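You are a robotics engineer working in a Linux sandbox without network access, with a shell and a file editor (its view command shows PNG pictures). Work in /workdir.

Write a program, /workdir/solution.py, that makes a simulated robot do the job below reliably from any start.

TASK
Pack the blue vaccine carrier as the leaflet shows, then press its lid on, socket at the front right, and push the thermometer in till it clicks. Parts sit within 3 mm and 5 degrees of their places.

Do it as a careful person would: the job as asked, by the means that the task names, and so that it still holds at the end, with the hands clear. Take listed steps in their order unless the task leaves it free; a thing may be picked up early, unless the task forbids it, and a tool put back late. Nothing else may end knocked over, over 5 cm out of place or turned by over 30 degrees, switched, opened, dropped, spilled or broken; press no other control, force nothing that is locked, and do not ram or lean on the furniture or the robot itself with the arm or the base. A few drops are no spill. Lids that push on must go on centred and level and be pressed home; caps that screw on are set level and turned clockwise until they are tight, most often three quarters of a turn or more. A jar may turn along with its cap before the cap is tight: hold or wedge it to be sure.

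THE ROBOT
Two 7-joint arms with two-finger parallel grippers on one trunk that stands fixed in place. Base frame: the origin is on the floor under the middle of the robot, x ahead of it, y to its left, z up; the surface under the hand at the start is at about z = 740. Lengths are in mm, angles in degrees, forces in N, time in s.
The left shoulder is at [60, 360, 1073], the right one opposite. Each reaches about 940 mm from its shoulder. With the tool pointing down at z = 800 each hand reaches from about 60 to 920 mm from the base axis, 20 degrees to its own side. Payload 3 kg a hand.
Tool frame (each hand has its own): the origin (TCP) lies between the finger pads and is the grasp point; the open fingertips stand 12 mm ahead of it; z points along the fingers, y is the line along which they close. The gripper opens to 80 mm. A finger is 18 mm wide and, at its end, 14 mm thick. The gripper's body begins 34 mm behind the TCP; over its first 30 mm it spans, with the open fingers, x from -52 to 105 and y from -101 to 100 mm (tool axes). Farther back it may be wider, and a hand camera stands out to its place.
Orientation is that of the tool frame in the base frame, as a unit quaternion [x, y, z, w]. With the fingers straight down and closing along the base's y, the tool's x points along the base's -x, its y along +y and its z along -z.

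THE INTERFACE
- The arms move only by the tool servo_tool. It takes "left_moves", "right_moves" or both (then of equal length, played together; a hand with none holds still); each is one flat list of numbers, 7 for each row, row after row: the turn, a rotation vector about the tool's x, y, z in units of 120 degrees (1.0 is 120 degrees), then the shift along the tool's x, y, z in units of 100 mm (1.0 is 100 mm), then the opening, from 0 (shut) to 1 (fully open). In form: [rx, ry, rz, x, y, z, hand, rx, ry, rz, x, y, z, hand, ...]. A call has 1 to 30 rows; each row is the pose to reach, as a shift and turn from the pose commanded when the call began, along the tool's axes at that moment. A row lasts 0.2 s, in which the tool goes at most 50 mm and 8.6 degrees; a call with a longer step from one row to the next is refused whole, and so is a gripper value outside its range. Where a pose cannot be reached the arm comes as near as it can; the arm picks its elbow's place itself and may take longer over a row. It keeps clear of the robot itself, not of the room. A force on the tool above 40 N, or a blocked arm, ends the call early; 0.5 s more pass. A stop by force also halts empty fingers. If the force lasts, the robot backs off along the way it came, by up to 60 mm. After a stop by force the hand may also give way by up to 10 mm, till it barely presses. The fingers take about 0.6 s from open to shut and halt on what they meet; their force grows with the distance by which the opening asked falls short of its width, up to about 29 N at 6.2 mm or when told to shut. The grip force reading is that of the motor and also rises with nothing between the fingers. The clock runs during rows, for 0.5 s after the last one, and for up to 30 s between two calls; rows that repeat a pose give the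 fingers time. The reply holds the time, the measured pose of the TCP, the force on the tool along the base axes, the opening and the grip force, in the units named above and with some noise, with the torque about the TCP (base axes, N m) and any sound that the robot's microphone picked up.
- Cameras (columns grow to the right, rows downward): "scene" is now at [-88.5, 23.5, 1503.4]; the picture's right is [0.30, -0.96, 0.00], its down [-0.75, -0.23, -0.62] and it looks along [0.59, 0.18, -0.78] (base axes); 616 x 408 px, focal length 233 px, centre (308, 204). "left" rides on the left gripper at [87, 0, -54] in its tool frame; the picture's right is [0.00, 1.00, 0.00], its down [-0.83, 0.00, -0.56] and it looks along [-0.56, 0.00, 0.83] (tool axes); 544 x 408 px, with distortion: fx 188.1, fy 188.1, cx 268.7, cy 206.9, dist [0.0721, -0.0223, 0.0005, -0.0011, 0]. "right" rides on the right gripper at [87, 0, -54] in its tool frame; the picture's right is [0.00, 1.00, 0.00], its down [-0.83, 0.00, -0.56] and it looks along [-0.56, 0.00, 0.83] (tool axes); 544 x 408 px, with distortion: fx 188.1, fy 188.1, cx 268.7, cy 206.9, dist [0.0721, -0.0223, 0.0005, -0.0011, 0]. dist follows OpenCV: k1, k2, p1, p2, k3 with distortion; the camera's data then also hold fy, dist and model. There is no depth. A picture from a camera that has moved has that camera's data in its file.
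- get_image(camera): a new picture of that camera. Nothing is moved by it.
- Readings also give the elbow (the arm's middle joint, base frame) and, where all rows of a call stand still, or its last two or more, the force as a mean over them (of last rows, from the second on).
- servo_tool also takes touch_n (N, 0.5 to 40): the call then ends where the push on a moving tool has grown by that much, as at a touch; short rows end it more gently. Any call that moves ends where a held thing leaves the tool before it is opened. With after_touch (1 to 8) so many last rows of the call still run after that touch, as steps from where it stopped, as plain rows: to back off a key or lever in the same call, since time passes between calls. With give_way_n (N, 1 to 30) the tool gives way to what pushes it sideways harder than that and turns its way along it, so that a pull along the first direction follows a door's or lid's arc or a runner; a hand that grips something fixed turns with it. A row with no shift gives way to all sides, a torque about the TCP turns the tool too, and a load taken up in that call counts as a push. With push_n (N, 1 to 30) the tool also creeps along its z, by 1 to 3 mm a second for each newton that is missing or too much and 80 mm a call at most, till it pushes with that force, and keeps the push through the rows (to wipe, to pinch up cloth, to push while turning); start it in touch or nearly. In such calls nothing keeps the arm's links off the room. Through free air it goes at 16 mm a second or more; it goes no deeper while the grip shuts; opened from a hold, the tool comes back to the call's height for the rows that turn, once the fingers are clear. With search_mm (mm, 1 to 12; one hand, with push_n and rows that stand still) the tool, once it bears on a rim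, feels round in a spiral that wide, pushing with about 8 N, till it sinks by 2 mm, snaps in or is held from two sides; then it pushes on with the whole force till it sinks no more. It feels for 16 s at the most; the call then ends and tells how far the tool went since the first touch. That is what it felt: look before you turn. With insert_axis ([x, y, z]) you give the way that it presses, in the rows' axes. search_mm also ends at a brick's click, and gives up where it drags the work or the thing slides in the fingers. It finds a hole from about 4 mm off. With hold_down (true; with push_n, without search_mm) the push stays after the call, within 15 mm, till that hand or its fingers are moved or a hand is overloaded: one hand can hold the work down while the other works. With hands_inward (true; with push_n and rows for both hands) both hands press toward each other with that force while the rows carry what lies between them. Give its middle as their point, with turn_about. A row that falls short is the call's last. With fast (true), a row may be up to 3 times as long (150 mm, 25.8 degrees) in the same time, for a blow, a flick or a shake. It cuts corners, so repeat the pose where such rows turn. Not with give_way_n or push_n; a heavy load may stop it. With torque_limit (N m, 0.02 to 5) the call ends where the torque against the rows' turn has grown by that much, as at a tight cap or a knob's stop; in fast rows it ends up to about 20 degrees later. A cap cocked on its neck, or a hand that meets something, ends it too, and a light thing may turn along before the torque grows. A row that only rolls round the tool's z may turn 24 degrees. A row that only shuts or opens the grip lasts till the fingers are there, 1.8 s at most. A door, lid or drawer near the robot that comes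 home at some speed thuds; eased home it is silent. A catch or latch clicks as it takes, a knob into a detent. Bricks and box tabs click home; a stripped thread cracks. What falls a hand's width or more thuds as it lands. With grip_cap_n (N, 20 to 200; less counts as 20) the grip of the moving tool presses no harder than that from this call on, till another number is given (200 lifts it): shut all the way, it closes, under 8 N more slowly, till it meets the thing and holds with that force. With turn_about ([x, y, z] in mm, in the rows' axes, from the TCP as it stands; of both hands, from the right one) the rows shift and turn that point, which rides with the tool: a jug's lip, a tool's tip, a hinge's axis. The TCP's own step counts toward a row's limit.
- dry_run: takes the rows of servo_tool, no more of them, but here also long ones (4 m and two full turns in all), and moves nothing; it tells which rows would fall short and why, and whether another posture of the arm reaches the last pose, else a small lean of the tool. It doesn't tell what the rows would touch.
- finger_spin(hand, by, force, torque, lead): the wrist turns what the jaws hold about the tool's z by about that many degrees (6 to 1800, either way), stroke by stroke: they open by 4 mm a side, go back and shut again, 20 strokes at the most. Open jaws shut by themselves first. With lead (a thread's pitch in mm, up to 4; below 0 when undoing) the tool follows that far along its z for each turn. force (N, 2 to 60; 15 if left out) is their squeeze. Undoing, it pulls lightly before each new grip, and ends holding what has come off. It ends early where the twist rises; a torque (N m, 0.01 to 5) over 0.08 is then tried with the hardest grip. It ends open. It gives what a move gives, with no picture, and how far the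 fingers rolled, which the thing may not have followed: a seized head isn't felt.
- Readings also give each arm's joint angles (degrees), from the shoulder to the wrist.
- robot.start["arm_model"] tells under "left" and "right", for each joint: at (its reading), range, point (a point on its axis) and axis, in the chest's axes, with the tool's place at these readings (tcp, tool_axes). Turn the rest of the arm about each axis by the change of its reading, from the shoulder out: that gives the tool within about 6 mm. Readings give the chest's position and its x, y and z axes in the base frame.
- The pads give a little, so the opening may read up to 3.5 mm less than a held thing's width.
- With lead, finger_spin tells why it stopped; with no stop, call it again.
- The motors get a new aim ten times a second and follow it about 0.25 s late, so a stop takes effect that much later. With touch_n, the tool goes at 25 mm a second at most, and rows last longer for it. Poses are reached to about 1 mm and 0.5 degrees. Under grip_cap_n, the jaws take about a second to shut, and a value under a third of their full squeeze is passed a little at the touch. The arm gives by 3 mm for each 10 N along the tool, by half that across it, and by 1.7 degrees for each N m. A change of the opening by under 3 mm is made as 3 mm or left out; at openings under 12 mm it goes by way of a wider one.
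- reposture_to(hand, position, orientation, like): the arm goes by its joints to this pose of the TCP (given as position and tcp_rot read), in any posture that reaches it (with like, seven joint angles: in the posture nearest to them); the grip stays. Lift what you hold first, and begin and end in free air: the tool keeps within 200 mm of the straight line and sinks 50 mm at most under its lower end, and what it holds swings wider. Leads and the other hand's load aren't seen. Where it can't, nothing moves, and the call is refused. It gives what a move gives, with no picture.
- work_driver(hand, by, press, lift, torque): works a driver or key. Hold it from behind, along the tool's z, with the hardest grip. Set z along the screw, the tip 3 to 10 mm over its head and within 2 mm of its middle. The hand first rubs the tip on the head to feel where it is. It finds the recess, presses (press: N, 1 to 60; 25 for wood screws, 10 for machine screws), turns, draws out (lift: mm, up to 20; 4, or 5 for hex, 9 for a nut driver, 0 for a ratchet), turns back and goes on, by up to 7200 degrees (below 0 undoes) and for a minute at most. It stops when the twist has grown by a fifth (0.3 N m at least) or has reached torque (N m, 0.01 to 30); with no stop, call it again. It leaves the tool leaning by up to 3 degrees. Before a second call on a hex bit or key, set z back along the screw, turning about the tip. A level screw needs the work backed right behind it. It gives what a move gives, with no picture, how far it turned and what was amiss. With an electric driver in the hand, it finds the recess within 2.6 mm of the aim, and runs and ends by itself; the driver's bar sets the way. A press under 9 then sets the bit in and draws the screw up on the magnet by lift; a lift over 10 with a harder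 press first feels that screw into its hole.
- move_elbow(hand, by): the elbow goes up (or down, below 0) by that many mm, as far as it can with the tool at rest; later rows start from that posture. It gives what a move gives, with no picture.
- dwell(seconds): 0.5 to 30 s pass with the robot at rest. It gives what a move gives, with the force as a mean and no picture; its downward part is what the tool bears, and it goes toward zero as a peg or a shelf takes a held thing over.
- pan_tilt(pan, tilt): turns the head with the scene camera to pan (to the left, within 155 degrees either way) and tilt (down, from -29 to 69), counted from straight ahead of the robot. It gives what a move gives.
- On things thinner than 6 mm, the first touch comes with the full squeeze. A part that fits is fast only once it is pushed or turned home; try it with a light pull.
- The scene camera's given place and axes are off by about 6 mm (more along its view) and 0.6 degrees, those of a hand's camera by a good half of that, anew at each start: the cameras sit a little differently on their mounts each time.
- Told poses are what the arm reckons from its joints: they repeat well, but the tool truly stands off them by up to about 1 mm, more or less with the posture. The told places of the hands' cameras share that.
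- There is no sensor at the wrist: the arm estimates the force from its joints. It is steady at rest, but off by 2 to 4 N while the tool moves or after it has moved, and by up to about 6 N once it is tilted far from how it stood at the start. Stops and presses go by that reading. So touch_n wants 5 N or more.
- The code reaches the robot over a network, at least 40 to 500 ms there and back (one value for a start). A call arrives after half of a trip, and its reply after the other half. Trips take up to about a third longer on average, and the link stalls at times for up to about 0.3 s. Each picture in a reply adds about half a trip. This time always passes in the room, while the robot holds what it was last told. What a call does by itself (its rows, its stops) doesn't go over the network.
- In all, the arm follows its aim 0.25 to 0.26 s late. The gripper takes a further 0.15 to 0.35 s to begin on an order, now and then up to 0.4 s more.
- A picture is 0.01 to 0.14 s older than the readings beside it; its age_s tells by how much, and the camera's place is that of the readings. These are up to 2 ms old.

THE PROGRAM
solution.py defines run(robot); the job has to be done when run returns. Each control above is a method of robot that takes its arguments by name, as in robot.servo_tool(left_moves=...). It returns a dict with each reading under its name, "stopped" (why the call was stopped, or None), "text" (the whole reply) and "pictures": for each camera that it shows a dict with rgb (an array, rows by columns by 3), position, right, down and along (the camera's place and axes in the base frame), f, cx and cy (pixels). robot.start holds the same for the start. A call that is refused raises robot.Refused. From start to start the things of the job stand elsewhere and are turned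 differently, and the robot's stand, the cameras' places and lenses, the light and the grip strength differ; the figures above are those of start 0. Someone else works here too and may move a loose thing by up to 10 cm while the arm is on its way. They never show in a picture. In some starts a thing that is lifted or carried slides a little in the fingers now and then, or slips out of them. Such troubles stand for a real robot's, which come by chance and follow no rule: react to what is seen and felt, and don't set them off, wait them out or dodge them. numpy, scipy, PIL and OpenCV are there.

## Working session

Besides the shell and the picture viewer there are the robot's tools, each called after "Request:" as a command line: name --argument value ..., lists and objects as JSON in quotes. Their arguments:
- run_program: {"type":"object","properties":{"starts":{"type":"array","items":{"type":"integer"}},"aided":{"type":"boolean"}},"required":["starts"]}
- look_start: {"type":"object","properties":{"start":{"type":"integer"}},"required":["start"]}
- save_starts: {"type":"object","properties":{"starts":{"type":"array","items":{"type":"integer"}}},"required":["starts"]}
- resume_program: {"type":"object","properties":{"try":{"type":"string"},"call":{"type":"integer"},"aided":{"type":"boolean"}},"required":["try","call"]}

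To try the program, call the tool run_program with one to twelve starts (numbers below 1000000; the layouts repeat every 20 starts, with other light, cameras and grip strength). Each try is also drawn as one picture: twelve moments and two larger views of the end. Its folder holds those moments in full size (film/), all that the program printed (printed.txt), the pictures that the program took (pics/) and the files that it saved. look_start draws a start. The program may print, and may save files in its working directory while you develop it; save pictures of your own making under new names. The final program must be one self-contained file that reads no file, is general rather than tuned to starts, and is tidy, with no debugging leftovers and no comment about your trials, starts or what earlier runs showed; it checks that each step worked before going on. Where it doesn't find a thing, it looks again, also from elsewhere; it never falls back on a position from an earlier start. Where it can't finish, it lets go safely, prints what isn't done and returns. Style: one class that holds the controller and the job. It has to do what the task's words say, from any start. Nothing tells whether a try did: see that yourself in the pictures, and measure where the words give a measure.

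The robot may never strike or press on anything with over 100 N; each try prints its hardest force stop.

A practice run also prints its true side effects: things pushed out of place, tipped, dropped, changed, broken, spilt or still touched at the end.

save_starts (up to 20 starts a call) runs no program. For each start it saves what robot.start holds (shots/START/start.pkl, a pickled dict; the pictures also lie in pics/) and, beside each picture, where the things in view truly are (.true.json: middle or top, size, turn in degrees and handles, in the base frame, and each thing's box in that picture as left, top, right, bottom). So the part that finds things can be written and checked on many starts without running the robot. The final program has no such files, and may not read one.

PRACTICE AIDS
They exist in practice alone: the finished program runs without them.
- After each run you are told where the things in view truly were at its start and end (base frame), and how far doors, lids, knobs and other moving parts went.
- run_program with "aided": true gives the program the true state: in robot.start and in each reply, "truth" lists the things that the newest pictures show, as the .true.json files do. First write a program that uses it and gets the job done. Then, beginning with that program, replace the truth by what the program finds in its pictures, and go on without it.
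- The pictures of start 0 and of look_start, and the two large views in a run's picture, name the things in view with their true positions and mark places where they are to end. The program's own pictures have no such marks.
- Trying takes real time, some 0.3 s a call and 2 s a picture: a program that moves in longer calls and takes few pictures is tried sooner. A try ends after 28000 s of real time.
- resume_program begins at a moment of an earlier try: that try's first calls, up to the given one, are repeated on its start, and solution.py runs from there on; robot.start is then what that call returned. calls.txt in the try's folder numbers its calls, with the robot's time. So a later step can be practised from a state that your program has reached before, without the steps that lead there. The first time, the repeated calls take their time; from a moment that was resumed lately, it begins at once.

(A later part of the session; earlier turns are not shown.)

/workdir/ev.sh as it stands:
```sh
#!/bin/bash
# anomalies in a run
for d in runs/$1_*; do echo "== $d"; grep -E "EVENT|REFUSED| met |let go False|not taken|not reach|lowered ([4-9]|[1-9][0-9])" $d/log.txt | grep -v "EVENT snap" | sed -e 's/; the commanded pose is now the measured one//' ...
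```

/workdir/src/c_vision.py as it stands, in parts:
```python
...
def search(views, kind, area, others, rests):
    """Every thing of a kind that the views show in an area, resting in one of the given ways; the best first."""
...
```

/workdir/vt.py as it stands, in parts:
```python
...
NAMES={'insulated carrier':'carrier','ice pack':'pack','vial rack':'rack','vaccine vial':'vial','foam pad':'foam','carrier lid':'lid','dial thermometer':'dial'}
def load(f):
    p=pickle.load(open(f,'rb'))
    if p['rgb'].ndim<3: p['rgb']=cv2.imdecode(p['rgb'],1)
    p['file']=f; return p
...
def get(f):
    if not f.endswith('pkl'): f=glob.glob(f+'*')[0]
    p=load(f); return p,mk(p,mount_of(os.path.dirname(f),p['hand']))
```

Request:
run_program --starts '[20,21,22,23,24,25,26,27,35,38]' --aided true

```text
start 20: the program ran to its end; ended at 608 s after 299 calls; force stops 0; side effects: none; picture: runs/014_start20/film.png
truly, at the start (base frame, mm): insulated carrier middle [468.0, 102.0, 808.0], turned -86.0 degrees; ice pack middle [336.0, 460.0, 787.0], turned -79.0 degrees; ice pack middle [364.0, 322.0, 787.0], turned -79.0 degrees; ice pack middle [465.0, 294.0, 787.0], turned 11.0 degrees; ice pack middle [591.0, 319.0, 787.0], turned 11.0 degrees; vial rack middle [376.0, -109.0, 785.0], turned -87.0 degrees; vaccine vial middle [494.0, -247.0, 771.0], turned 42.0 degrees; vaccine vial middle [502.0, -313.0, 771.0], turned 142.0 degrees; vaccine vial middle [410.0, -270.0, 771.0], turned 69.0 degrees; vaccine vial middle [409.0, -319.0, 771.0], turned 59.0 degrees; foam pad middle [534.0, -135.0, 760.0], turned -87.0 degrees; carrier lid middle [507.0, 455.0, 776.0], turned -79.0 degrees; dial thermometer middle [577.0, -258.0, 759.0], turned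 -166.0 degrees; vial tray middle [475.0, -188.0, 750.0], turned -87.0 degrees; vaccine carrier leaflet middle [882.0, 12.0, 873.0], turned -74.0 degrees
truly, at the end (base frame, mm): insulated carrier middle [468.0, 102.0, 808.0], turned -86.0 degrees; carrier lid middle [468.0, 102.0, 897.0], turned -86.0 degrees; dial thermometer middle [413.0, 38.0, 915.0], turned -162.0 degrees; ice pack tray middle [470.0, 410.0, 746.0], turned -79.0 degrees
The carrier is packed and shut, and the thermometer is in its socket.
clock 607.5 pictures 72 cpu 15

start 21: the program ran to its end; ended at 527 s after 300 calls; force stops 0; side effects: none; picture: runs/014_start21/film.png
truly, at the start (base frame, mm): insulated carrier middle [510.0, 146.0, 808.0], turned -92.0 degrees; ice pack middle [334.0, 521.0, 787.0], turned -95.0 degrees; ice pack middle [322.0, 381.0, 787.0], turned -95.0 degrees; ice pack middle [411.0, 326.0, 787.0], turned -5.0 degrees; ice pack middle [539.0, 315.0, 787.0], turned -5.0 degrees; vial rack middle [363.0, -55.0, 785.0], turned -90.0 degrees; vaccine vial middle [328.0, -170.0, 771.0], turned -166.0 degrees; vaccine vial middle [479.0, -239.0, 771.0], turned 62.0 degrees; vaccine vial middle [340.0, -225.0, 771.0], turned 58.0 degrees; vaccine vial middle [602.0, -237.0, 771.0], turned -54.0 degrees; foam pad middle [520.0, -90.0, 760.0], turned -90.0 degrees; carrier lid middle [497.0, 468.0, 776.0], turned -95.0 degrees; dial thermometer middle [543.0, -245.0, 760.0], turned -90.0 degrees; vaccine carrier leaflet middle [829.0, 253.0, 873.0], turned -71.0 degrees; vial tray middle [458.0, -140.0, 750.0], turned -90.0 degrees; ice pack tray middle [449.0, 436.0, 746.0], turned -95.0 degrees
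truly, at the end (base frame, mm): insulated carrier middle [510.0, 146.0, 808.0], turned -92.0 degrees; carrier lid middle [510.0, 146.0, 897.0], turned -92.0 degrees; dial thermometer middle [448.0, 88.0, 915.0], turned -91.0 degrees; ice pack tray middle [449.0, 436.0, 746.0], turned -95.0 degrees
The carrier is packed and shut, and the thermometer is in its socket.
clock 526.9 pictures 73 cpu 14

start 22: the program ran to its end; ended at 519 s after 305 calls; force stops 0; side effects: none; picture: runs/014_start22/film.png
truly, at the start (base frame, mm): insulated carrier middle [588.0, 131.0, 808.0], turned -89.0 degrees; ice pack middle [413.0, 539.0, 787.0], turned -77.0 degrees; ice pack middle [413.0, 386.0, 787.0], turned -94.0 degrees; ice pack middle [504.0, 333.0, 787.0], turned -4.0 degrees; ice pack middle [631.0, 325.0, 787.0], turned -4.0 degrees; vial rack middle [463.0, -55.0, 785.0], turned -90.0 degrees; vaccine vial middle [515.0, -190.0, 771.0], turned -149.0 degrees; vaccine vial middle [587.0, -223.0, 771.0], turned 46.0 degrees; vaccine vial middle [451.0, -189.0, 771.0], turned -7.0 degrees; vaccine vial middle [417.0, -139.0, 771.0], turned 179.0 degrees; foam pad middle [634.0, -79.0, 760.0], turned 89.0 degrees; carrier lid middle [586.0, 477.0, 776.0], turned -94.0 degrees; dial thermometer middle [643.0, -245.0, 760.0], turned -90.0 degrees; vial tray middle [558.0, -140.0, 750.0], turned -90.0 degrees
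truly, at the end (base frame, mm): insulated carrier middle [588.0, 131.0, 808.0], turned -89.0 degrees; carrier lid middle [588.0, 131.0, 897.0], turned -89.0 degrees; dial thermometer middle [529.0, 71.0, 915.0], turned -90.0 degrees; ice pack tray middle [539.0, 444.0, 746.0], turned -94.0 degrees
The carrier is packed and shut, and the thermometer is in its socket.
clock 519.2 pictures 70 cpu 14

start 23: the program ran to its end; ended at 629 s after 350 calls; force stops 0; side effects: none; picture: runs/014_start23/film.png
truly, at the start (base frame, mm): insulated carrier middle [691.0, 187.0, 808.0], turned -87.0 degrees; ice pack middle [498.0, 590.0, 787.0], turned -92.0 degrees; ice pack middle [493.0, 450.0, 787.0], turned -92.0 degrees; ice pack middle [585.0, 399.0, 787.0], turned -2.0 degrees; ice pack middle [713.0, 394.0, 787.0], turned -2.0 degrees; vial rack middle [513.0, -5.0, 785.0], turned -90.0 degrees; vaccine vial middle [745.0, -174.0, 771.0], turned 180.0 degrees; vaccine vial middle [597.0, -181.0, 771.0], turned -86.0 degrees; vaccine vial middle [473.0, -75.0, 771.0], turned 2.0 degrees; vaccine vial middle [477.0, -216.0, 771.0], turned 110.0 degrees; foam pad middle [670.0, -40.0, 760.0], turned -90.0 degrees; carrier lid middle [663.0, 545.0, 776.0], turned -92.0 degrees; dial thermometer middle [693.0, -195.0, 760.0], turned -90.0 degrees; vial tray middle [608.0, -90.0, 750.0], turned -90.0 degrees; ice pack tray middle [617.0, 510.0, 746.0], turned -92.0 degrees
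truly, at the end (base frame, mm): insulated carrier middle [691.0, 187.0, 808.0], turned -87.0 degrees; carrier lid middle [691.0, 187.0, 897.0], turned -87.0 degrees; dial thermometer middle [634.0, 124.0, 915.0], turned -85.0 degrees; ice pack tray middle [617.0, 510.0, 746.0], turned -92.0 degrees
The carrier is packed and shut, and the thermometer is in its socket.
clock 628.8 pictures 84 cpu 18

start 24: the program ran to its end; ended at 662 s after 307 calls; force stops 0; side effects: none; picture: runs/014_start24/film.png
truly, at the start (base frame, mm): insulated carrier middle [492.0, 212.0, 808.0], turned -103.0 degrees; ice pack middle [344.0, 610.0, 787.0], turned -92.0 degrees; ice pack middle [339.0, 470.0, 787.0], turned -92.0 degrees; ice pack middle [431.0, 419.0, 787.0], turned -2.0 degrees; ice pack middle [559.0, 414.0, 787.0], turned -2.0 degrees; vial rack middle [359.0, 0.0, 785.0], turned -90.0 degrees; vaccine vial middle [345.0, -103.0, 771.0], turned 76.0 degrees; vaccine vial middle [480.0, -147.0, 771.0], turned -117.0 degrees; vaccine vial middle [395.0, -175.0, 771.0], turned 72.0 degrees; vaccine vial middle [450.0, -199.0, 771.0], turned 112.0 degrees; foam pad middle [527.0, -23.0, 760.0], turned 2.0 degrees; carrier lid middle [509.0, 565.0, 776.0], turned -92.0 degrees; dial thermometer middle [539.0, -190.0, 760.0], turned -90.0 degrees; ice pack tray middle [463.0, 530.0, 746.0], turned -92.0 degrees; vaccine carrier leaflet middle [841.0, 270.0, 873.0], turned -77.0 degrees; vial tray middle [454.0, -85.0, 750.0], turned -90.0 degrees
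truly, at the end (base frame, mm): insulated carrier middle [493.0, 212.0, 808.0], turned -103.0 degrees; carrier lid middle [493.0, 212.0, 897.0], turned -103.0 degrees; dial thermometer middle [421.0, 168.0, 915.0], turned -87.0 degrees; ice pack tray middle [463.0, 530.0, 746.0], turned -92.0 degrees
The carrier is packed and shut, and the thermometer is in its socket.
clock 661.5 pictures 72 cpu 15

start 25: the program ran to its end; ended at 698 s after 336 calls; force stops 0; side effects: none; picture: runs/014_start25/film.png
truly, at the start (base frame, mm): insulated carrier middle [619.0, 57.0, 808.0], turned -90.0 degrees; ice pack middle [423.0, 425.0, 787.0], turned -84.0 degrees; ice pack middle [437.0, 285.0, 787.0], turned -84.0 degrees; ice pack middle [540.0, 239.0, 787.0], turned -179.0 degrees; ice pack middle [663.0, 260.0, 787.0], turned 6.0 degrees; vial rack middle [482.0, -162.0, 785.0], turned -85.0 degrees; vaccine vial middle [527.0, -250.0, 771.0], turned 120.0 degrees; vaccine vial middle [609.0, -337.0, 771.0], turned 30.0 degrees; vaccine vial middle [474.0, -242.0, 771.0], turned 7.0 degrees; vaccine vial middle [545.0, -296.0, 771.0], turned 77.0 degrees; foam pad middle [641.0, -183.0, 760.0], turned -85.0 degrees; carrier lid middle [593.0, 403.0, 776.0], turned -84.0 degrees; dial thermometer middle [678.0, -335.0, 760.0], turned -85.0 degrees; vial tray middle [584.0, -238.0, 750.0], turned -85.0 degrees
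truly, at the end (base frame, mm): insulated carrier middle [564.0, 64.0, 808.0], turned -91.0 degrees; carrier lid middle [564.0, 64.0, 897.0], turned -91.0 degrees; dial thermometer middle [503.0, 5.0, 915.0], turned -85.0 degrees; ice pack tray middle [552.0, 363.0, 746.0], turned -84.0 degrees
The carrier is packed and shut, and the thermometer is in its socket.
clock 698.0 pictures 84 cpu 15

start 26: the program ran to its end; ended at 566 s after 337 calls; force stops 0; side effects: none; picture: runs/014_start26/film.png
truly, at the start (base frame, mm): insulated carrier middle [499.0, 83.0, 808.0], turned -89.0 degrees; ice pack middle [342.0, 479.0, 787.0], turned -95.0 degrees; ice pack middle [330.0, 340.0, 787.0], turned -95.0 degrees; ice pack middle [420.0, 284.0, 787.0], turned -5.0 degrees; ice pack middle [547.0, 273.0, 787.0], turned -5.0 degrees; vial rack middle [378.0, -113.0, 785.0], turned -94.0 degrees; vaccine vial middle [414.0, -226.0, 771.0], turned -94.0 degrees; vaccine vial middle [496.0, -308.0, 771.0], turned -175.0 degrees; vaccine vial middle [373.0, -187.0, 771.0], turned -111.0 degrees; vaccine vial middle [386.0, -271.0, 771.0], turned -137.0 degrees; foam pad middle [532.0, -160.0, 760.0], turned -94.0 degrees; carrier lid middle [505.0, 426.0, 776.0], turned -95.0 degrees; dial thermometer middle [569.0, -286.0, 758.0], turned 117.0 degrees; vial tray middle [466.0, -205.0, 750.0], turned -94.0 degrees; ice pack tray middle [457.0, 394.0, 746.0], turned -95.0 degrees; vaccine carrier leaflet middle [865.0, 215.0, 873.0], turned -94.0 degrees
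truly, at the end (base frame, mm): insulated carrier middle [499.0, 82.0, 808.0], turned -89.0 degrees; carrier lid middle [499.0, 82.0, 897.0], turned -89.0 degrees; dial thermometer middle [440.0, 21.0, 915.0], turned 104.0 degrees; ice pack tray middle [457.0, 394.0, 746.0], turned -95.0 degrees
The carrier is packed and shut, and the thermometer is in its socket.
clock 565.7 pictures 77 cpu 17

start 27: the program ran to its end; ended at 626 s after 343 calls; force stops 0; side effects: none; picture: runs/014_start27/film.png
truly, at the start (base frame, mm): insulated carrier middle [632.0, 190.0, 808.0], turned -90.0 degrees; ice pack middle [471.0, 595.0, 787.0], turned -87.0 degrees; ice pack middle [479.0, 455.0, 787.0], turned -87.0 degrees; ice pack middle [576.0, 413.0, 787.0], turned 3.0 degrees; ice pack middle [703.0, 420.0, 787.0], turned 3.0 degrees; vial rack middle [521.0, -29.0, 785.0], turned 176.0 degrees; vaccine vial middle [579.0, -162.0, 771.0], turned -149.0 degrees; vaccine vial middle [464.0, -162.0, 771.0], turned 63.0 degrees; vaccine vial middle [516.0, -127.0, 771.0], turned -17.0 degrees; vaccine vial middle [501.0, -219.0, 771.0], turned 157.0 degrees; foam pad middle [683.0, -44.0, 760.0], turned -87.0 degrees; carrier lid middle [640.0, 566.0, 776.0], turned -87.0 degrees; dial thermometer middle [673.0, -173.0, 758.0], turned 15.0 degrees; vial tray middle [608.0, -90.0, 750.0], turned -90.0 degrees
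truly, at the end (base frame, mm): insulated carrier middle [632.0, 190.0, 808.0], turned -90.0 degrees; carrier lid middle [632.0, 190.0, 897.0], turned -90.0 degrees; dial thermometer middle [573.0, 130.0, 915.0], turned 1.0 degrees; ice pack tray middle [597.0, 527.0, 746.0], turned -87.0 degrees
The carrier is packed and shut, and the thermometer is in its socket.
clock 625.9 pictures 76 cpu 14

start 35: the program ran to its end; ended at 581 s after 321 calls; force stops 0; side effects: none; picture: runs/014_start35/film.png
truly, at the start (base frame, mm): insulated carrier middle [487.0, 217.0, 808.0], turned -86.0 degrees; ice pack middle [298.0, 615.0, 787.0], turned 122.0 degrees; ice pack middle [303.0, 454.0, 787.0], turned -84.0 degrees; ice pack middle [401.0, 416.0, 787.0], turned 6.0 degrees; ice pack middle [529.0, 428.0, 787.0], turned 6.0 degrees; vial rack middle [331.0, -9.0, 785.0], turned -84.0 degrees; vaccine vial middle [400.0, -160.0, 771.0], turned -154.0 degrees; vaccine vial middle [441.0, -202.0, 771.0], turned -156.0 degrees; vaccine vial middle [301.0, -146.0, 771.0], turned -107.0 degrees; vaccine vial middle [302.0, -220.0, 771.0], turned -3.0 degrees; foam pad middle [490.0, -28.0, 760.0], turned -84.0 degrees; carrier lid middle [459.0, 571.0, 776.0], turned -84.0 degrees; dial thermometer middle [556.0, -188.0, 758.0], turned 62.0 degrees; vaccine carrier leaflet middle [832.0, 230.0, 873.0], turned -76.0 degrees; ice pack tray middle [418.0, 531.0, 746.0], turned -84.0 degrees; vial tray middle [433.0, -84.0, 750.0], turned -84.0 degrees
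truly, at the end (base frame, mm): insulated carrier middle [487.0, 217.0, 808.0], turned -86.0 degrees; carrier lid middle [487.0, 217.0, 897.0], turned -86.0 degrees; dial thermometer middle [431.0, 152.0, 915.0], turned 71.0 degrees; ice pack tray middle [418.0, 531.0, 746.0], turned -84.0 degrees
The carrier is packed and shut, and the thermometer is in its socket.
clock 581.0 pictures 74 cpu 15

start 38: the program ran to its end; ended at 572 s after 314 calls; force stops 0; side effects: none; picture: runs/014_start38/film.png
truly, at the start (base frame, mm): insulated carrier middle [448.0, 271.0, 808.0], turned -83.0 degrees; ice pack middle [320.0, 633.0, 787.0], turned -87.0 degrees; ice pack middle [328.0, 493.0, 787.0], turned -87.0 degrees; ice pack middle [411.0, 445.0, 787.0], turned -6.0 degrees; ice pack middle [552.0, 458.0, 787.0], turned 3.0 degrees; vial rack middle [364.0, 50.0, 785.0], turned -87.0 degrees; vaccine vial middle [423.0, -76.0, 771.0], turned -164.0 degrees; vaccine vial middle [325.0, -100.0, 771.0], turned -106.0 degrees; vaccine vial middle [365.0, -63.0, 771.0], turned -80.0 degrees; vaccine vial middle [478.0, -114.0, 771.0], turned 102.0 degrees; foam pad middle [523.0, 23.0, 760.0], turned -87.0 degrees; carrier lid middle [489.0, 603.0, 776.0], turned -87.0 degrees; dial thermometer middle [528.0, -117.0, 758.0], turned 179.0 degrees; vial tray middle [464.0, -30.0, 750.0], turned -87.0 degrees; ice pack tray middle [446.0, 565.0, 746.0], turned -87.0 degrees; vaccine carrier leaflet middle [859.0, 137.0, 873.0], turned -89.0 degrees
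truly, at the end (base frame, mm): insulated carrier middle [449.0, 271.0, 808.0], turned -83.0 degrees; carrier lid middle [449.0, 271.0, 897.0], turned -83.0 degrees; dial thermometer middle [396.0, 204.0, 915.0], turned -160.0 degrees; ice pack tray middle [446.0, 565.0, 746.0], turned -87.0 degrees
The carrier is packed and shut, and the thermometer is in its socket.
clock 571.5 pictures 75 cpu 16
```

```bash
cd /workdir && ./ev.sh 014; grep -hE "lowered|let go" runs/014_*/log.txt | awk '{print $3}' | sort | uniq -c; for d in runs/014_*; do grep -E "gripped 1[0-8]|check foam|touched|pressed" $d/log.txt | sed -e 's/stopped in row.*changed//' | tail -6 | cut -c1-110 | tr '\n' '|'; echo; done
```

```text
== runs/014_start20
== runs/014_start21
== runs/014_start22
== runs/014_start23
[452] p61 not reachable left
== runs/014_start24
[296] p34 lowered 29.64 row 6 (right hand): the force on the tool changed
== runs/014_start25
   [568] EVENT None row 9 (left hand): the held thing left the tool [592.8, 401.8, 877.4]
[568] p71 let go False row 9 (left hand): the held thing left the tool; 
== runs/014_start26
[162] p25 not reachable left
[167] p27 not reachable left
== runs/014_start27
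[390] p50 not reachable left
== runs/014_start35
   [74] EVENT None row 6 (left hand): the held thing left the tool [297.8, 614.9, 869.3]
[74] p15 let go False row 6 (left hand): the held thing left the tool; 
== runs/014_start38
[367] p50 not reachable right
[508] p67 not taken None
    125 let
     64 lowered
[495] p61 check foam 0.63 err[ 0.7 -0.1 -0.6] yaw 0.5 tilt 0/0 [ 0.4  0.  -0.6] [ 0.  -0.1  0.3]|[519] p64 gripped 15.9|[534] p65 touched 1.41   None|[538] p65 pressed 0.01 None snap [-11.7, 7.3, 29.5]|[590] p71 touched 9.17  None|[593] p71 pressed -2.03 None snap [-9.0, -10.0, 29.0]|
[427] p62 check foam 0.58 err[-0.4 -0.3 -0.5] yaw 1.2 tilt 0/0 [ 0.3  0.1 -0.5] [ 0.2 -0.   0.1]|[447] p65 gripped 16.0|[464] p66 touched 2.07   None|[467] p66 pressed 0.57 None snap [-11.8, 5.4, 26.9]|[511] p72 touched 9.07  None|[514] p72 pressed -3.03 None snap [-5.7, -11.8, 31.2]|
[417] p59 check foam 0.58 err[ 0.5 -0.2 -0.7] yaw -0.4 tilt 0/0 [ 0.3  0.6 -0.6] [ 0.1 -0.  -0.1]|[440] p62 gripped 15.9|[457] p63 touched 2.1   None|[460] p63 pressed 0.9 None snap [-9.5, 5.1, 27.0]|[503] p69 touched 7.99  None|[507] p69 pressed -5.11 None snap [-4.6, -11.6, 29.9]|
[484] p65 check foam 0.79 err[-0.5 -0.4  0.1] yaw -0.4 tilt 0/0 [-0.3  0.2 -0. ] [ 0.1  0.2 -0.3]|[496] p68 gripped 15.8|[510] p69 touched 2.54   None|[513] p69 pressed 0.84 None snap [-14.6, 5.8, 27.7]|[613] p83 touched 11.53  None|[616] p83 pressed -2.87 None snap [-5.3, -9.4, 30.6]|
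[542] p61 check foam 0.63 err[ 1.2  0.2 -0.6] yaw -0.4 tilt 0/0 [ 0.4  0.6 -0.6] [ 0.2 -0.1 -0.5]|[569] p64 gripped 15.7|[584] p65 touched 1.89   None|[588] p65 pressed 0.59 None snap [-8.5, 1.9, 26.5]|[643] p71 touched 9.3  None|[647] p71 pressed -0.7 None snap [-6.3, -10.7, 29.4]|
[565] p71 gripped 15.9|[597] p76 gripped 16.1|[618] p77 touched 2.01   None|[621] p77 pressed 0.81 None snap [-12.4, 7.0, 28.8]|[680] p83 touched 9.09  None|[683] p83 pressed -1.51 None snap [-6.0, -8.2, 29.3]|
[459] p65 check foam 0.58 err[ 0.1 -0.4 -0.2] yaw -0.3 tilt 0/0 [-0.9 -0.9 -0.2] [ 0.   0.2 -1.2]|[483] p68 gripped 15.8|[497] p69 touched 2.2   None|[501] p69 pressed 0.5 None snap [-9.4, 6.8, 26.8]|[550] p76 touched 8.61  None|[554] p76 pressed -2.39 None snap [-4.0, -2.3, 29.1]|
[519] p64 check foam 0.74 err[-1.2  0.6 -0.1] yaw -0.1 tilt 0/0 [-0.5 -0.3 -0. ] [-0.1  0.1 -0.3]|[540] p67 gripped 15.9|[557] p68 touched 2.21   None|[561] p68 pressed 0.91 None snap [-11.1, 5.5, 26.8]|[609] p75 touched 8.05  None|[613] p75 pressed -3.55 None snap [-7.7, -8.8, 29.3]|
[478] p63 check foam 0.52 err[ 0.   0.1 -0.4] yaw 0.4 tilt 0/0 [ 0.7  0.4 -0.4] [ 0.3 -0.1  0.1]|[499] p66 gripped 16.0|[514] p67 touched 2.64   None|[517] p67 pressed 0.94 None snap [-13.2, 7.0, 29.3]|[564] p73 touched 10.31  None|[567] p73 pressed -0.29 None snap [-6.4, -10.5, 30.9]|
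[438] p59 check foam 0.72 err[-0.2 -0.1 -0.3] yaw -0.1 tilt 0/0 [-0.2  0.2 -0.2] [0.1 0.1 0.4]|[459] p62 gripped 15.9|[476] p63 touched 2.6   None|[480] p63 pressed 1.1 None snap [-9.8, 3.6, 28.5]|[552] p74 touched 8.37  None|[556] p74 pressed -3.33 None snap [-5.2, -8.7, 29.1]|
```

```bash
cd /workdir && cp solution.py good_014.py; grep -nE "follow|calibr|carrier\?" runs/014_start25/log.txt | head -12 | cut -c1-120; echo; sed -n '/plan rack/,/check rack/p' runs/014_start24/log.txt | cut -c1-170; echo; sed -n '/follow lid/,$p' runs/014_start38/log.txt | head -14 | cut -c1-170; echo; sed -n '/p71 gripped/,+10p' runs/014_start25/log.txt | cut -c1-170
```

```text
1:[5] p1 carrier? 0.6 [618.6  54.4]
2:[23] p6 calibrated left 0.3 [-1.7  7.5  2.6] [-0.2  0.5  0.1]
3:[30] p7 carrier? 0.73 [562.6  61.2]
4:[48] p12 calibrated left 0.72 [-0.   2.7  0.6] [0.2 0.3 0.1]
5:[76] p17 calibrated right 0.77 [-1.6  4.7 -1.9] [-0.4 -0.1  0.3]
13:[114] p22 follow carrier 0.78 [ 0.9 -1.2  0. ]
15:[116] p23 follow carrier 0.77 [-0.3  0.1 -0. ]
19:[133] p24 follow carrier 0.84 [-0.6 -0.  -0. ]
24:[137] p25 follow carrier 0.78 [ 0.1  0.  -0. ]
34:[157] p28 follow carrier 0.69 [0.1 0.3 0.1]
38:[175] p29 follow carrier 0.82 [-0.  -0.4  0. ]
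47:[200] p32 follow carrier 0.73 [ 0.5 -0.3  0. ]

[266] p31 plan rack right 0.85 2.5 True [357.7   0.7 744.9]
[270] p32 above rack 0.65 err[-0.1  0.   0.6] yaw 0.2 tilt 0/0
[274] p33 close rack 0.64 err[ 0.8 -0.1  0. ] yaw 0.2 tilt 0/0 [-0.1 -0.2  0.3]
[277] p33 gripped 16.8
[285] p34 held rack 0.65 err[ 0.6 -0.2  1. ] yaw 0.8 tilt 1/0 [ 0.4  0.3 -0.5] [-0.   0.  -0.2]
[285] p34 follow carrier 0.75 [ 0.7 -0.2  0.2]
[292] p34 settle [-1.  -0.7 -0. ]
[294] p34 settle [-0.2  0.  -0. ]
[296] p34 lowered 29.64 stopped in row 6 (right hand): the force on the tool changed
[301] p35 held rack 0.67 err[-0.  -0.1  1. ] yaw 0.8 tilt 1/0 [ 0.  -0.4  1.3] [ 0.4  0.1 -1.8]
[301] p35 follow carrier 0.75 [-0.2 -0.1  0. ]
[303] p36 held rack 0.66 err[-0.2  0.1  0.6] yaw 0.2 tilt 0/0 [ 0. -0.  0.] [ 0.1 -0.  -0. ]
[303] p36 follow carrier 0.75 [ 0.1  0.1 -0. ]
[310] p36 settle [-0.1  0.1 -0. ]
[314] p36 lowered -0.02 None
[314] p36 let go True None
[320] p37 follow carrier 0.83 [ 0.1  0.4 -0.1]
[320] p37 check rack 0.53 err[-0.1  1.  -0. ] yaw 0.2 tilt 0/0 [0.  0.1 0.4] [0.2 0.1 0.1]

[485] p64 follow lid 0.84 [-0.2 -0.1 -0.1]
[498] p66 search dial [(([ 537., -120.]), 41, 0.56)]
[498] p66 plan dial right 1.33 0 True [ 537.4 -120.2  745.2]
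[508] p67 above dial 0.27 err[ 4.7 -1.5 -2.2] yaw 0.0 tilt 41/41
[508] p67 not taken None
[519] p69 search dial [(([ 538., -120.]), 41, 0.59)]
[519] p69 plan dial right 1.29 0 True [ 537.7 -120.3  745.6]
[529] p70 above dial 0.58 err[ 4.1 -0.5 -2. ] yaw 0.0 tilt 41/41
[532] p71 close dial 0.55 err[ 2.2  0.1 -0.2] yaw 0.0 tilt 42/41 [ 1.3  0.2 -2.8]
[536] p71 gripped 44.5
[545] p72 held dial 0.67 err[ 1.3 -0.1 -0.8] yaw 0.0 tilt 2/2 [ 0.9 -0.1  0. ] [ 0.2  2.2 -0. ]
[545] p72 follow lid 0.58 [1.1 0.8 0.1]
[546] p73 held dial 0.65 err[ 1.4 -0.3 -1.3] yaw 0.0 tilt 2/0 [-0.2 -0.1  0.2] [ 0.4 -2.1  0. ]
[546] p73 follow lid 0.58 [-0.   0.1  0. ]

[565] p71 gripped 15.9
   [568] EVENT None stopped in row 9 (left hand): the held thing left the tool; the commanded pose is now the measured one [592.8, 401.8, 877.4]
[568] p71 let go False stopped in row 9 (left hand): the held thing left the tool; 
[578] p73 search lid [(([591., 407.]), 0, 0.84), (([586., 451.]), 0, 0.36), (([595., 365.]), 0, 0.34), (([708., 419.]), 0, 0.31)]
[578] p73 plan lid left 0.8 0 True [590.8 406.6 743.9]
[585] p74 follow carrier 0.84 [ 0.1  0.1 -0. ]
[590] p75 above lid 0.82 err[ 0.3 -0.9 -0.7] yaw 0.2 tilt 0/0
[595] p76 close lid 0.71 err[ 0.3 -0.9  0. ] yaw 0.2 tilt 0/0 [ 0.1 -0.8 -0.5]
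[597] p76 gripped 16.1
[606] p77 held lid 0.67 err[-0.1 -0.5  0.4] yaw 0.6 tilt 0/0 [-0.3 -0.4 -0.3] [ 0. -0. -0.]
[610] p77 settle [ 0.2  0.8 -0. ]
```

```bash
cd /workdir && cat > t43.py <<'E'
from vt import *
import re
for d in sorted(glob.glob('runs/009_*')+glob.glob('runs/01[0-9]_*')):
    if not os.path.exists(d+'/log.txt'): continue
    L=open(d+'/log.txt').read().splitlines()
    for i,l in enumerate(L):
        if 'EVENT' in l and 'left the tool' in l:
            n=[int(m.group(1)) for m in (re.search(r'\] p(\d+) ',x) for x in L[:i]) if m][-1]
            a=load(glob.glob(f'{d}/p{n:03d}_*')[0]); kind=a['plan']['kind']; tcp=a['tcp']
            def near(p,c):
                ts=[t for t in p['truth'] if NAMES.get(t['name'])==kind]
                return min(ts,key=lambda t:norm(np.subtract(t['centre'],c)[:2])) if ts else None
            t0=near(a,tcp[:3,3]); b=load(glob.glob(f'{d}/p{n+1:03d}_*')[0]); t1=near(b,t0['centre'])
            print(d[5:],a['tag'],'tool z',tcp[:3,2].round(2),'z0',round(tcp[2,3]),l[-22:],'tilt0',t0['tilt'],'->',t1 and (np.subtract(t1['centre'],t0['centre']).round(),t1['tilt'],round(t1['yaw']-t0['yaw'])))
E
python3 t43.py
```

```text
009_start8 vial_at tool z [-0. -0. -1.] z0 802 [480.7, -352.5, 923.8] tilt0 0 -> (array([0., 1., 0.]), 0, -6)
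010_start12 pack_at tool z [-0.  0. -1.] z0 827  [497.9, 251.9, 904.3] tilt0 0 -> (array([-4., -3.,  0.]), 0, 1)
010_start13 pack_at tool z [-0. -0. -1.] z0 828  [437.7, 324.8, 897.7] tilt0 0 -> (array([-2.,  0.,  0.]), 0, 0)
010_start13 vial_at tool z [ 0. -0. -1.] z0 802 [324.0, -268.1, 942.8] tilt0 0 -> (array([-12.,  55.,   0.]), 0, -182)
010_start6 pack_align tool z [ 0. -0. -1.] z0 975  [498.1, 147.5, 858.1] tilt0 0 -> (array([   3.,   -1., -131.]), 0, 0)
010_start6 pack_at tool z [ 0.  0. -1.] z0 829  [419.6, 284.1, 898.3] tilt0 0 -> (array([0., 0., 0.]), 0, 0)
010_start8 pack_at tool z [-0.  0. -1.] z0 829  [339.0, 285.6, 930.6] tilt0 0 -> (array([  1., -17.,   0.]), 0, -10)
011_start15 pack_at tool z [-0.31 -0.03 -0.95] z0 828  [304.0, 453.7, 878.5] tilt0 0 -> (array([-57., -18., -26.]), 105, -12)
011_start17 pack_at tool z [-0. -0. -1.] z0 828  [596.0, 428.6, 857.3] tilt0 0 -> (array([0., 0., 0.]), 0, 0)
014_start25 lid_at tool z [-0.  0. -1.] z0 799  [592.8, 401.8, 877.4] tilt0 0 -> (array([-2.,  4.,  0.]), 0, 0)
014_start35 pack_at tool z [-0.  0. -1.] z0 829  [297.8, 614.9, 869.3] tilt0 0 -> (array([0., 1., 0.]), 0, 0)
```

```bash
cd /workdir && python3 plan_test.py $(seq 0 19) 2>&1 | cut -c1-220
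```

```text
0 pL0.9 pL0.9 pL1.3/t6/d3 pL3.1 rR0.8/d2 vR5.5 vR5.5 vR6.2 vR7.1 fR0.1 lL0.8 dR0.1
1 pL0.2 pL0.9 pL0.9 pL3.6/t18/d8 rR0.7/d2 vR5.4 vR5.4 vR6.2 vR8.3 fR0.1 lL0.8 dR0.0
2 pL0.2 pL0.3 pL0.9 pL0.9 rR0.8/d2 vR5.4 vR5.9 vR6.1 vR6.9 fR0.8 lL0.8 dR0.0
3 pL0.2 pL0.2 pL0.9 pL0.9 rL3.7/d2 vL8.4 vL8.4 vL9.9 vR0.0>relay vL10.7 fL3.1 lL0.8 dR0.9/t10
4 pL0.3 pL1.1 pL1.1 pL1.4/t6/d3 rR0.8/d2 vR5.4 vR5.5 vR6.1 vR6.8 fR0.2 lL0.9 dR0.0
5 pL0.2 pL0.2 pL0.9 pL0.9 rR0.7/d3 vR5.4 vR5.5 vR6.1 vR7.1 fR0.1 lL0.8 dR0.1
6 pL1.0 pL1.0 pL1.3/t6/d3 pL5.0/t12/d5 rR0.8/d3 vR5.4 vR5.4 vR6.2 vR6.9 fR0.1 lL0.8 dR0.1
7 pL0.2 pL0.2 pL0.9 pL0.9 rL3.7/d2 vR7.3 vL8.4 vL8.4 vL10.9 fR1.8/t15 lL0.8 dR0.0
8 pL0.9 pL0.9 pL2.4/t12/d5 pL5.0/t12/d5 rR1.0/d2 vR5.4 vR5.4 vR6.2 vR7.1 fR0.2 lL0.8 dR0.1
9 pL0.2 pL0.4 pL0.9 pL0.9 rL3.7/d2 vR7.7 vL8.4 vL8.5 vL11.1 fR2.2/t15 lL0.8 dR0.1
10 pL0.2 pL0.2 pL0.9 pL0.9 rR0.9/d2 vR5.4 vR6.2 vR7.0 vR0.0>relay vL8.4 fR0.8/t8 lL0.8 dR0.1
11 pL0.3 pL1.1 pL3.9/t15/d7 pL5.2/t24/d11 rR0.6/d2 vR5.4 vR5.4 vR6.2 vR9.5 fR0.1 lL1.0 dR0.0
12 pL0.3 pL0.3 pL0.9 pL0.9 rR0.7/d2 vR5.4 vR5.5 vR6.2 vR7.1 fR0.1 lL0.8 dR0.0
13 pL0.2 pL0.9 pL0.9 pL2.3/t12/d5 rR0.7/d2 vR5.4 vR5.4 vR12.9 vL16.1/X281 fR0.0 lL0.8 dR0.0
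14 pL1.1 pL1.1 pL1.4/t6/d3 pL7.9/t12/d5 rR1.1/d2 vR5.4 vR5.5 vR6.0 vR7.0 fR0.4 lL1.0 dR0.1
15 pL0.6 pL0.9 pL0.9 pL6.9/t18/d8 rR0.7/d2 vR5.5 vR5.6 vR6.2 vL16.1/X280 fR0.1 lL0.7 dR0.0
16 pL0.1 pL0.1 pL0.9 pL0.9 rR3.4/t8/d6 vR6.9 vL8.4 vL10.3 vR0.0>relay vL11.0 fR1.4/t15 lL0.8 dR0.1
17 pL0.3 pL0.5 pL1.0 pL1.0 rR1.5/d3 vR5.7 vR6.9 vR7.0 vL8.5 fR0.8/t8 lL0.9 dR0.0
18 pL0.2 pL0.9 pL1.0 pL4.6/t6/d3 rR0.8/d2/X398 vR5.5 vR6.2/X365 vR7.0/X384 vR8.0 fR0.2/X398 lL0.8 dR0.1/X370
19 pL1.0 pL2.4/t12/d5 pL6.5 pL10.1/t30/d15 rR0.7/d2 vR5.4 vR5.5 vR6.1 vR13.4 fR0.1 lL0.8 dR0.1
```

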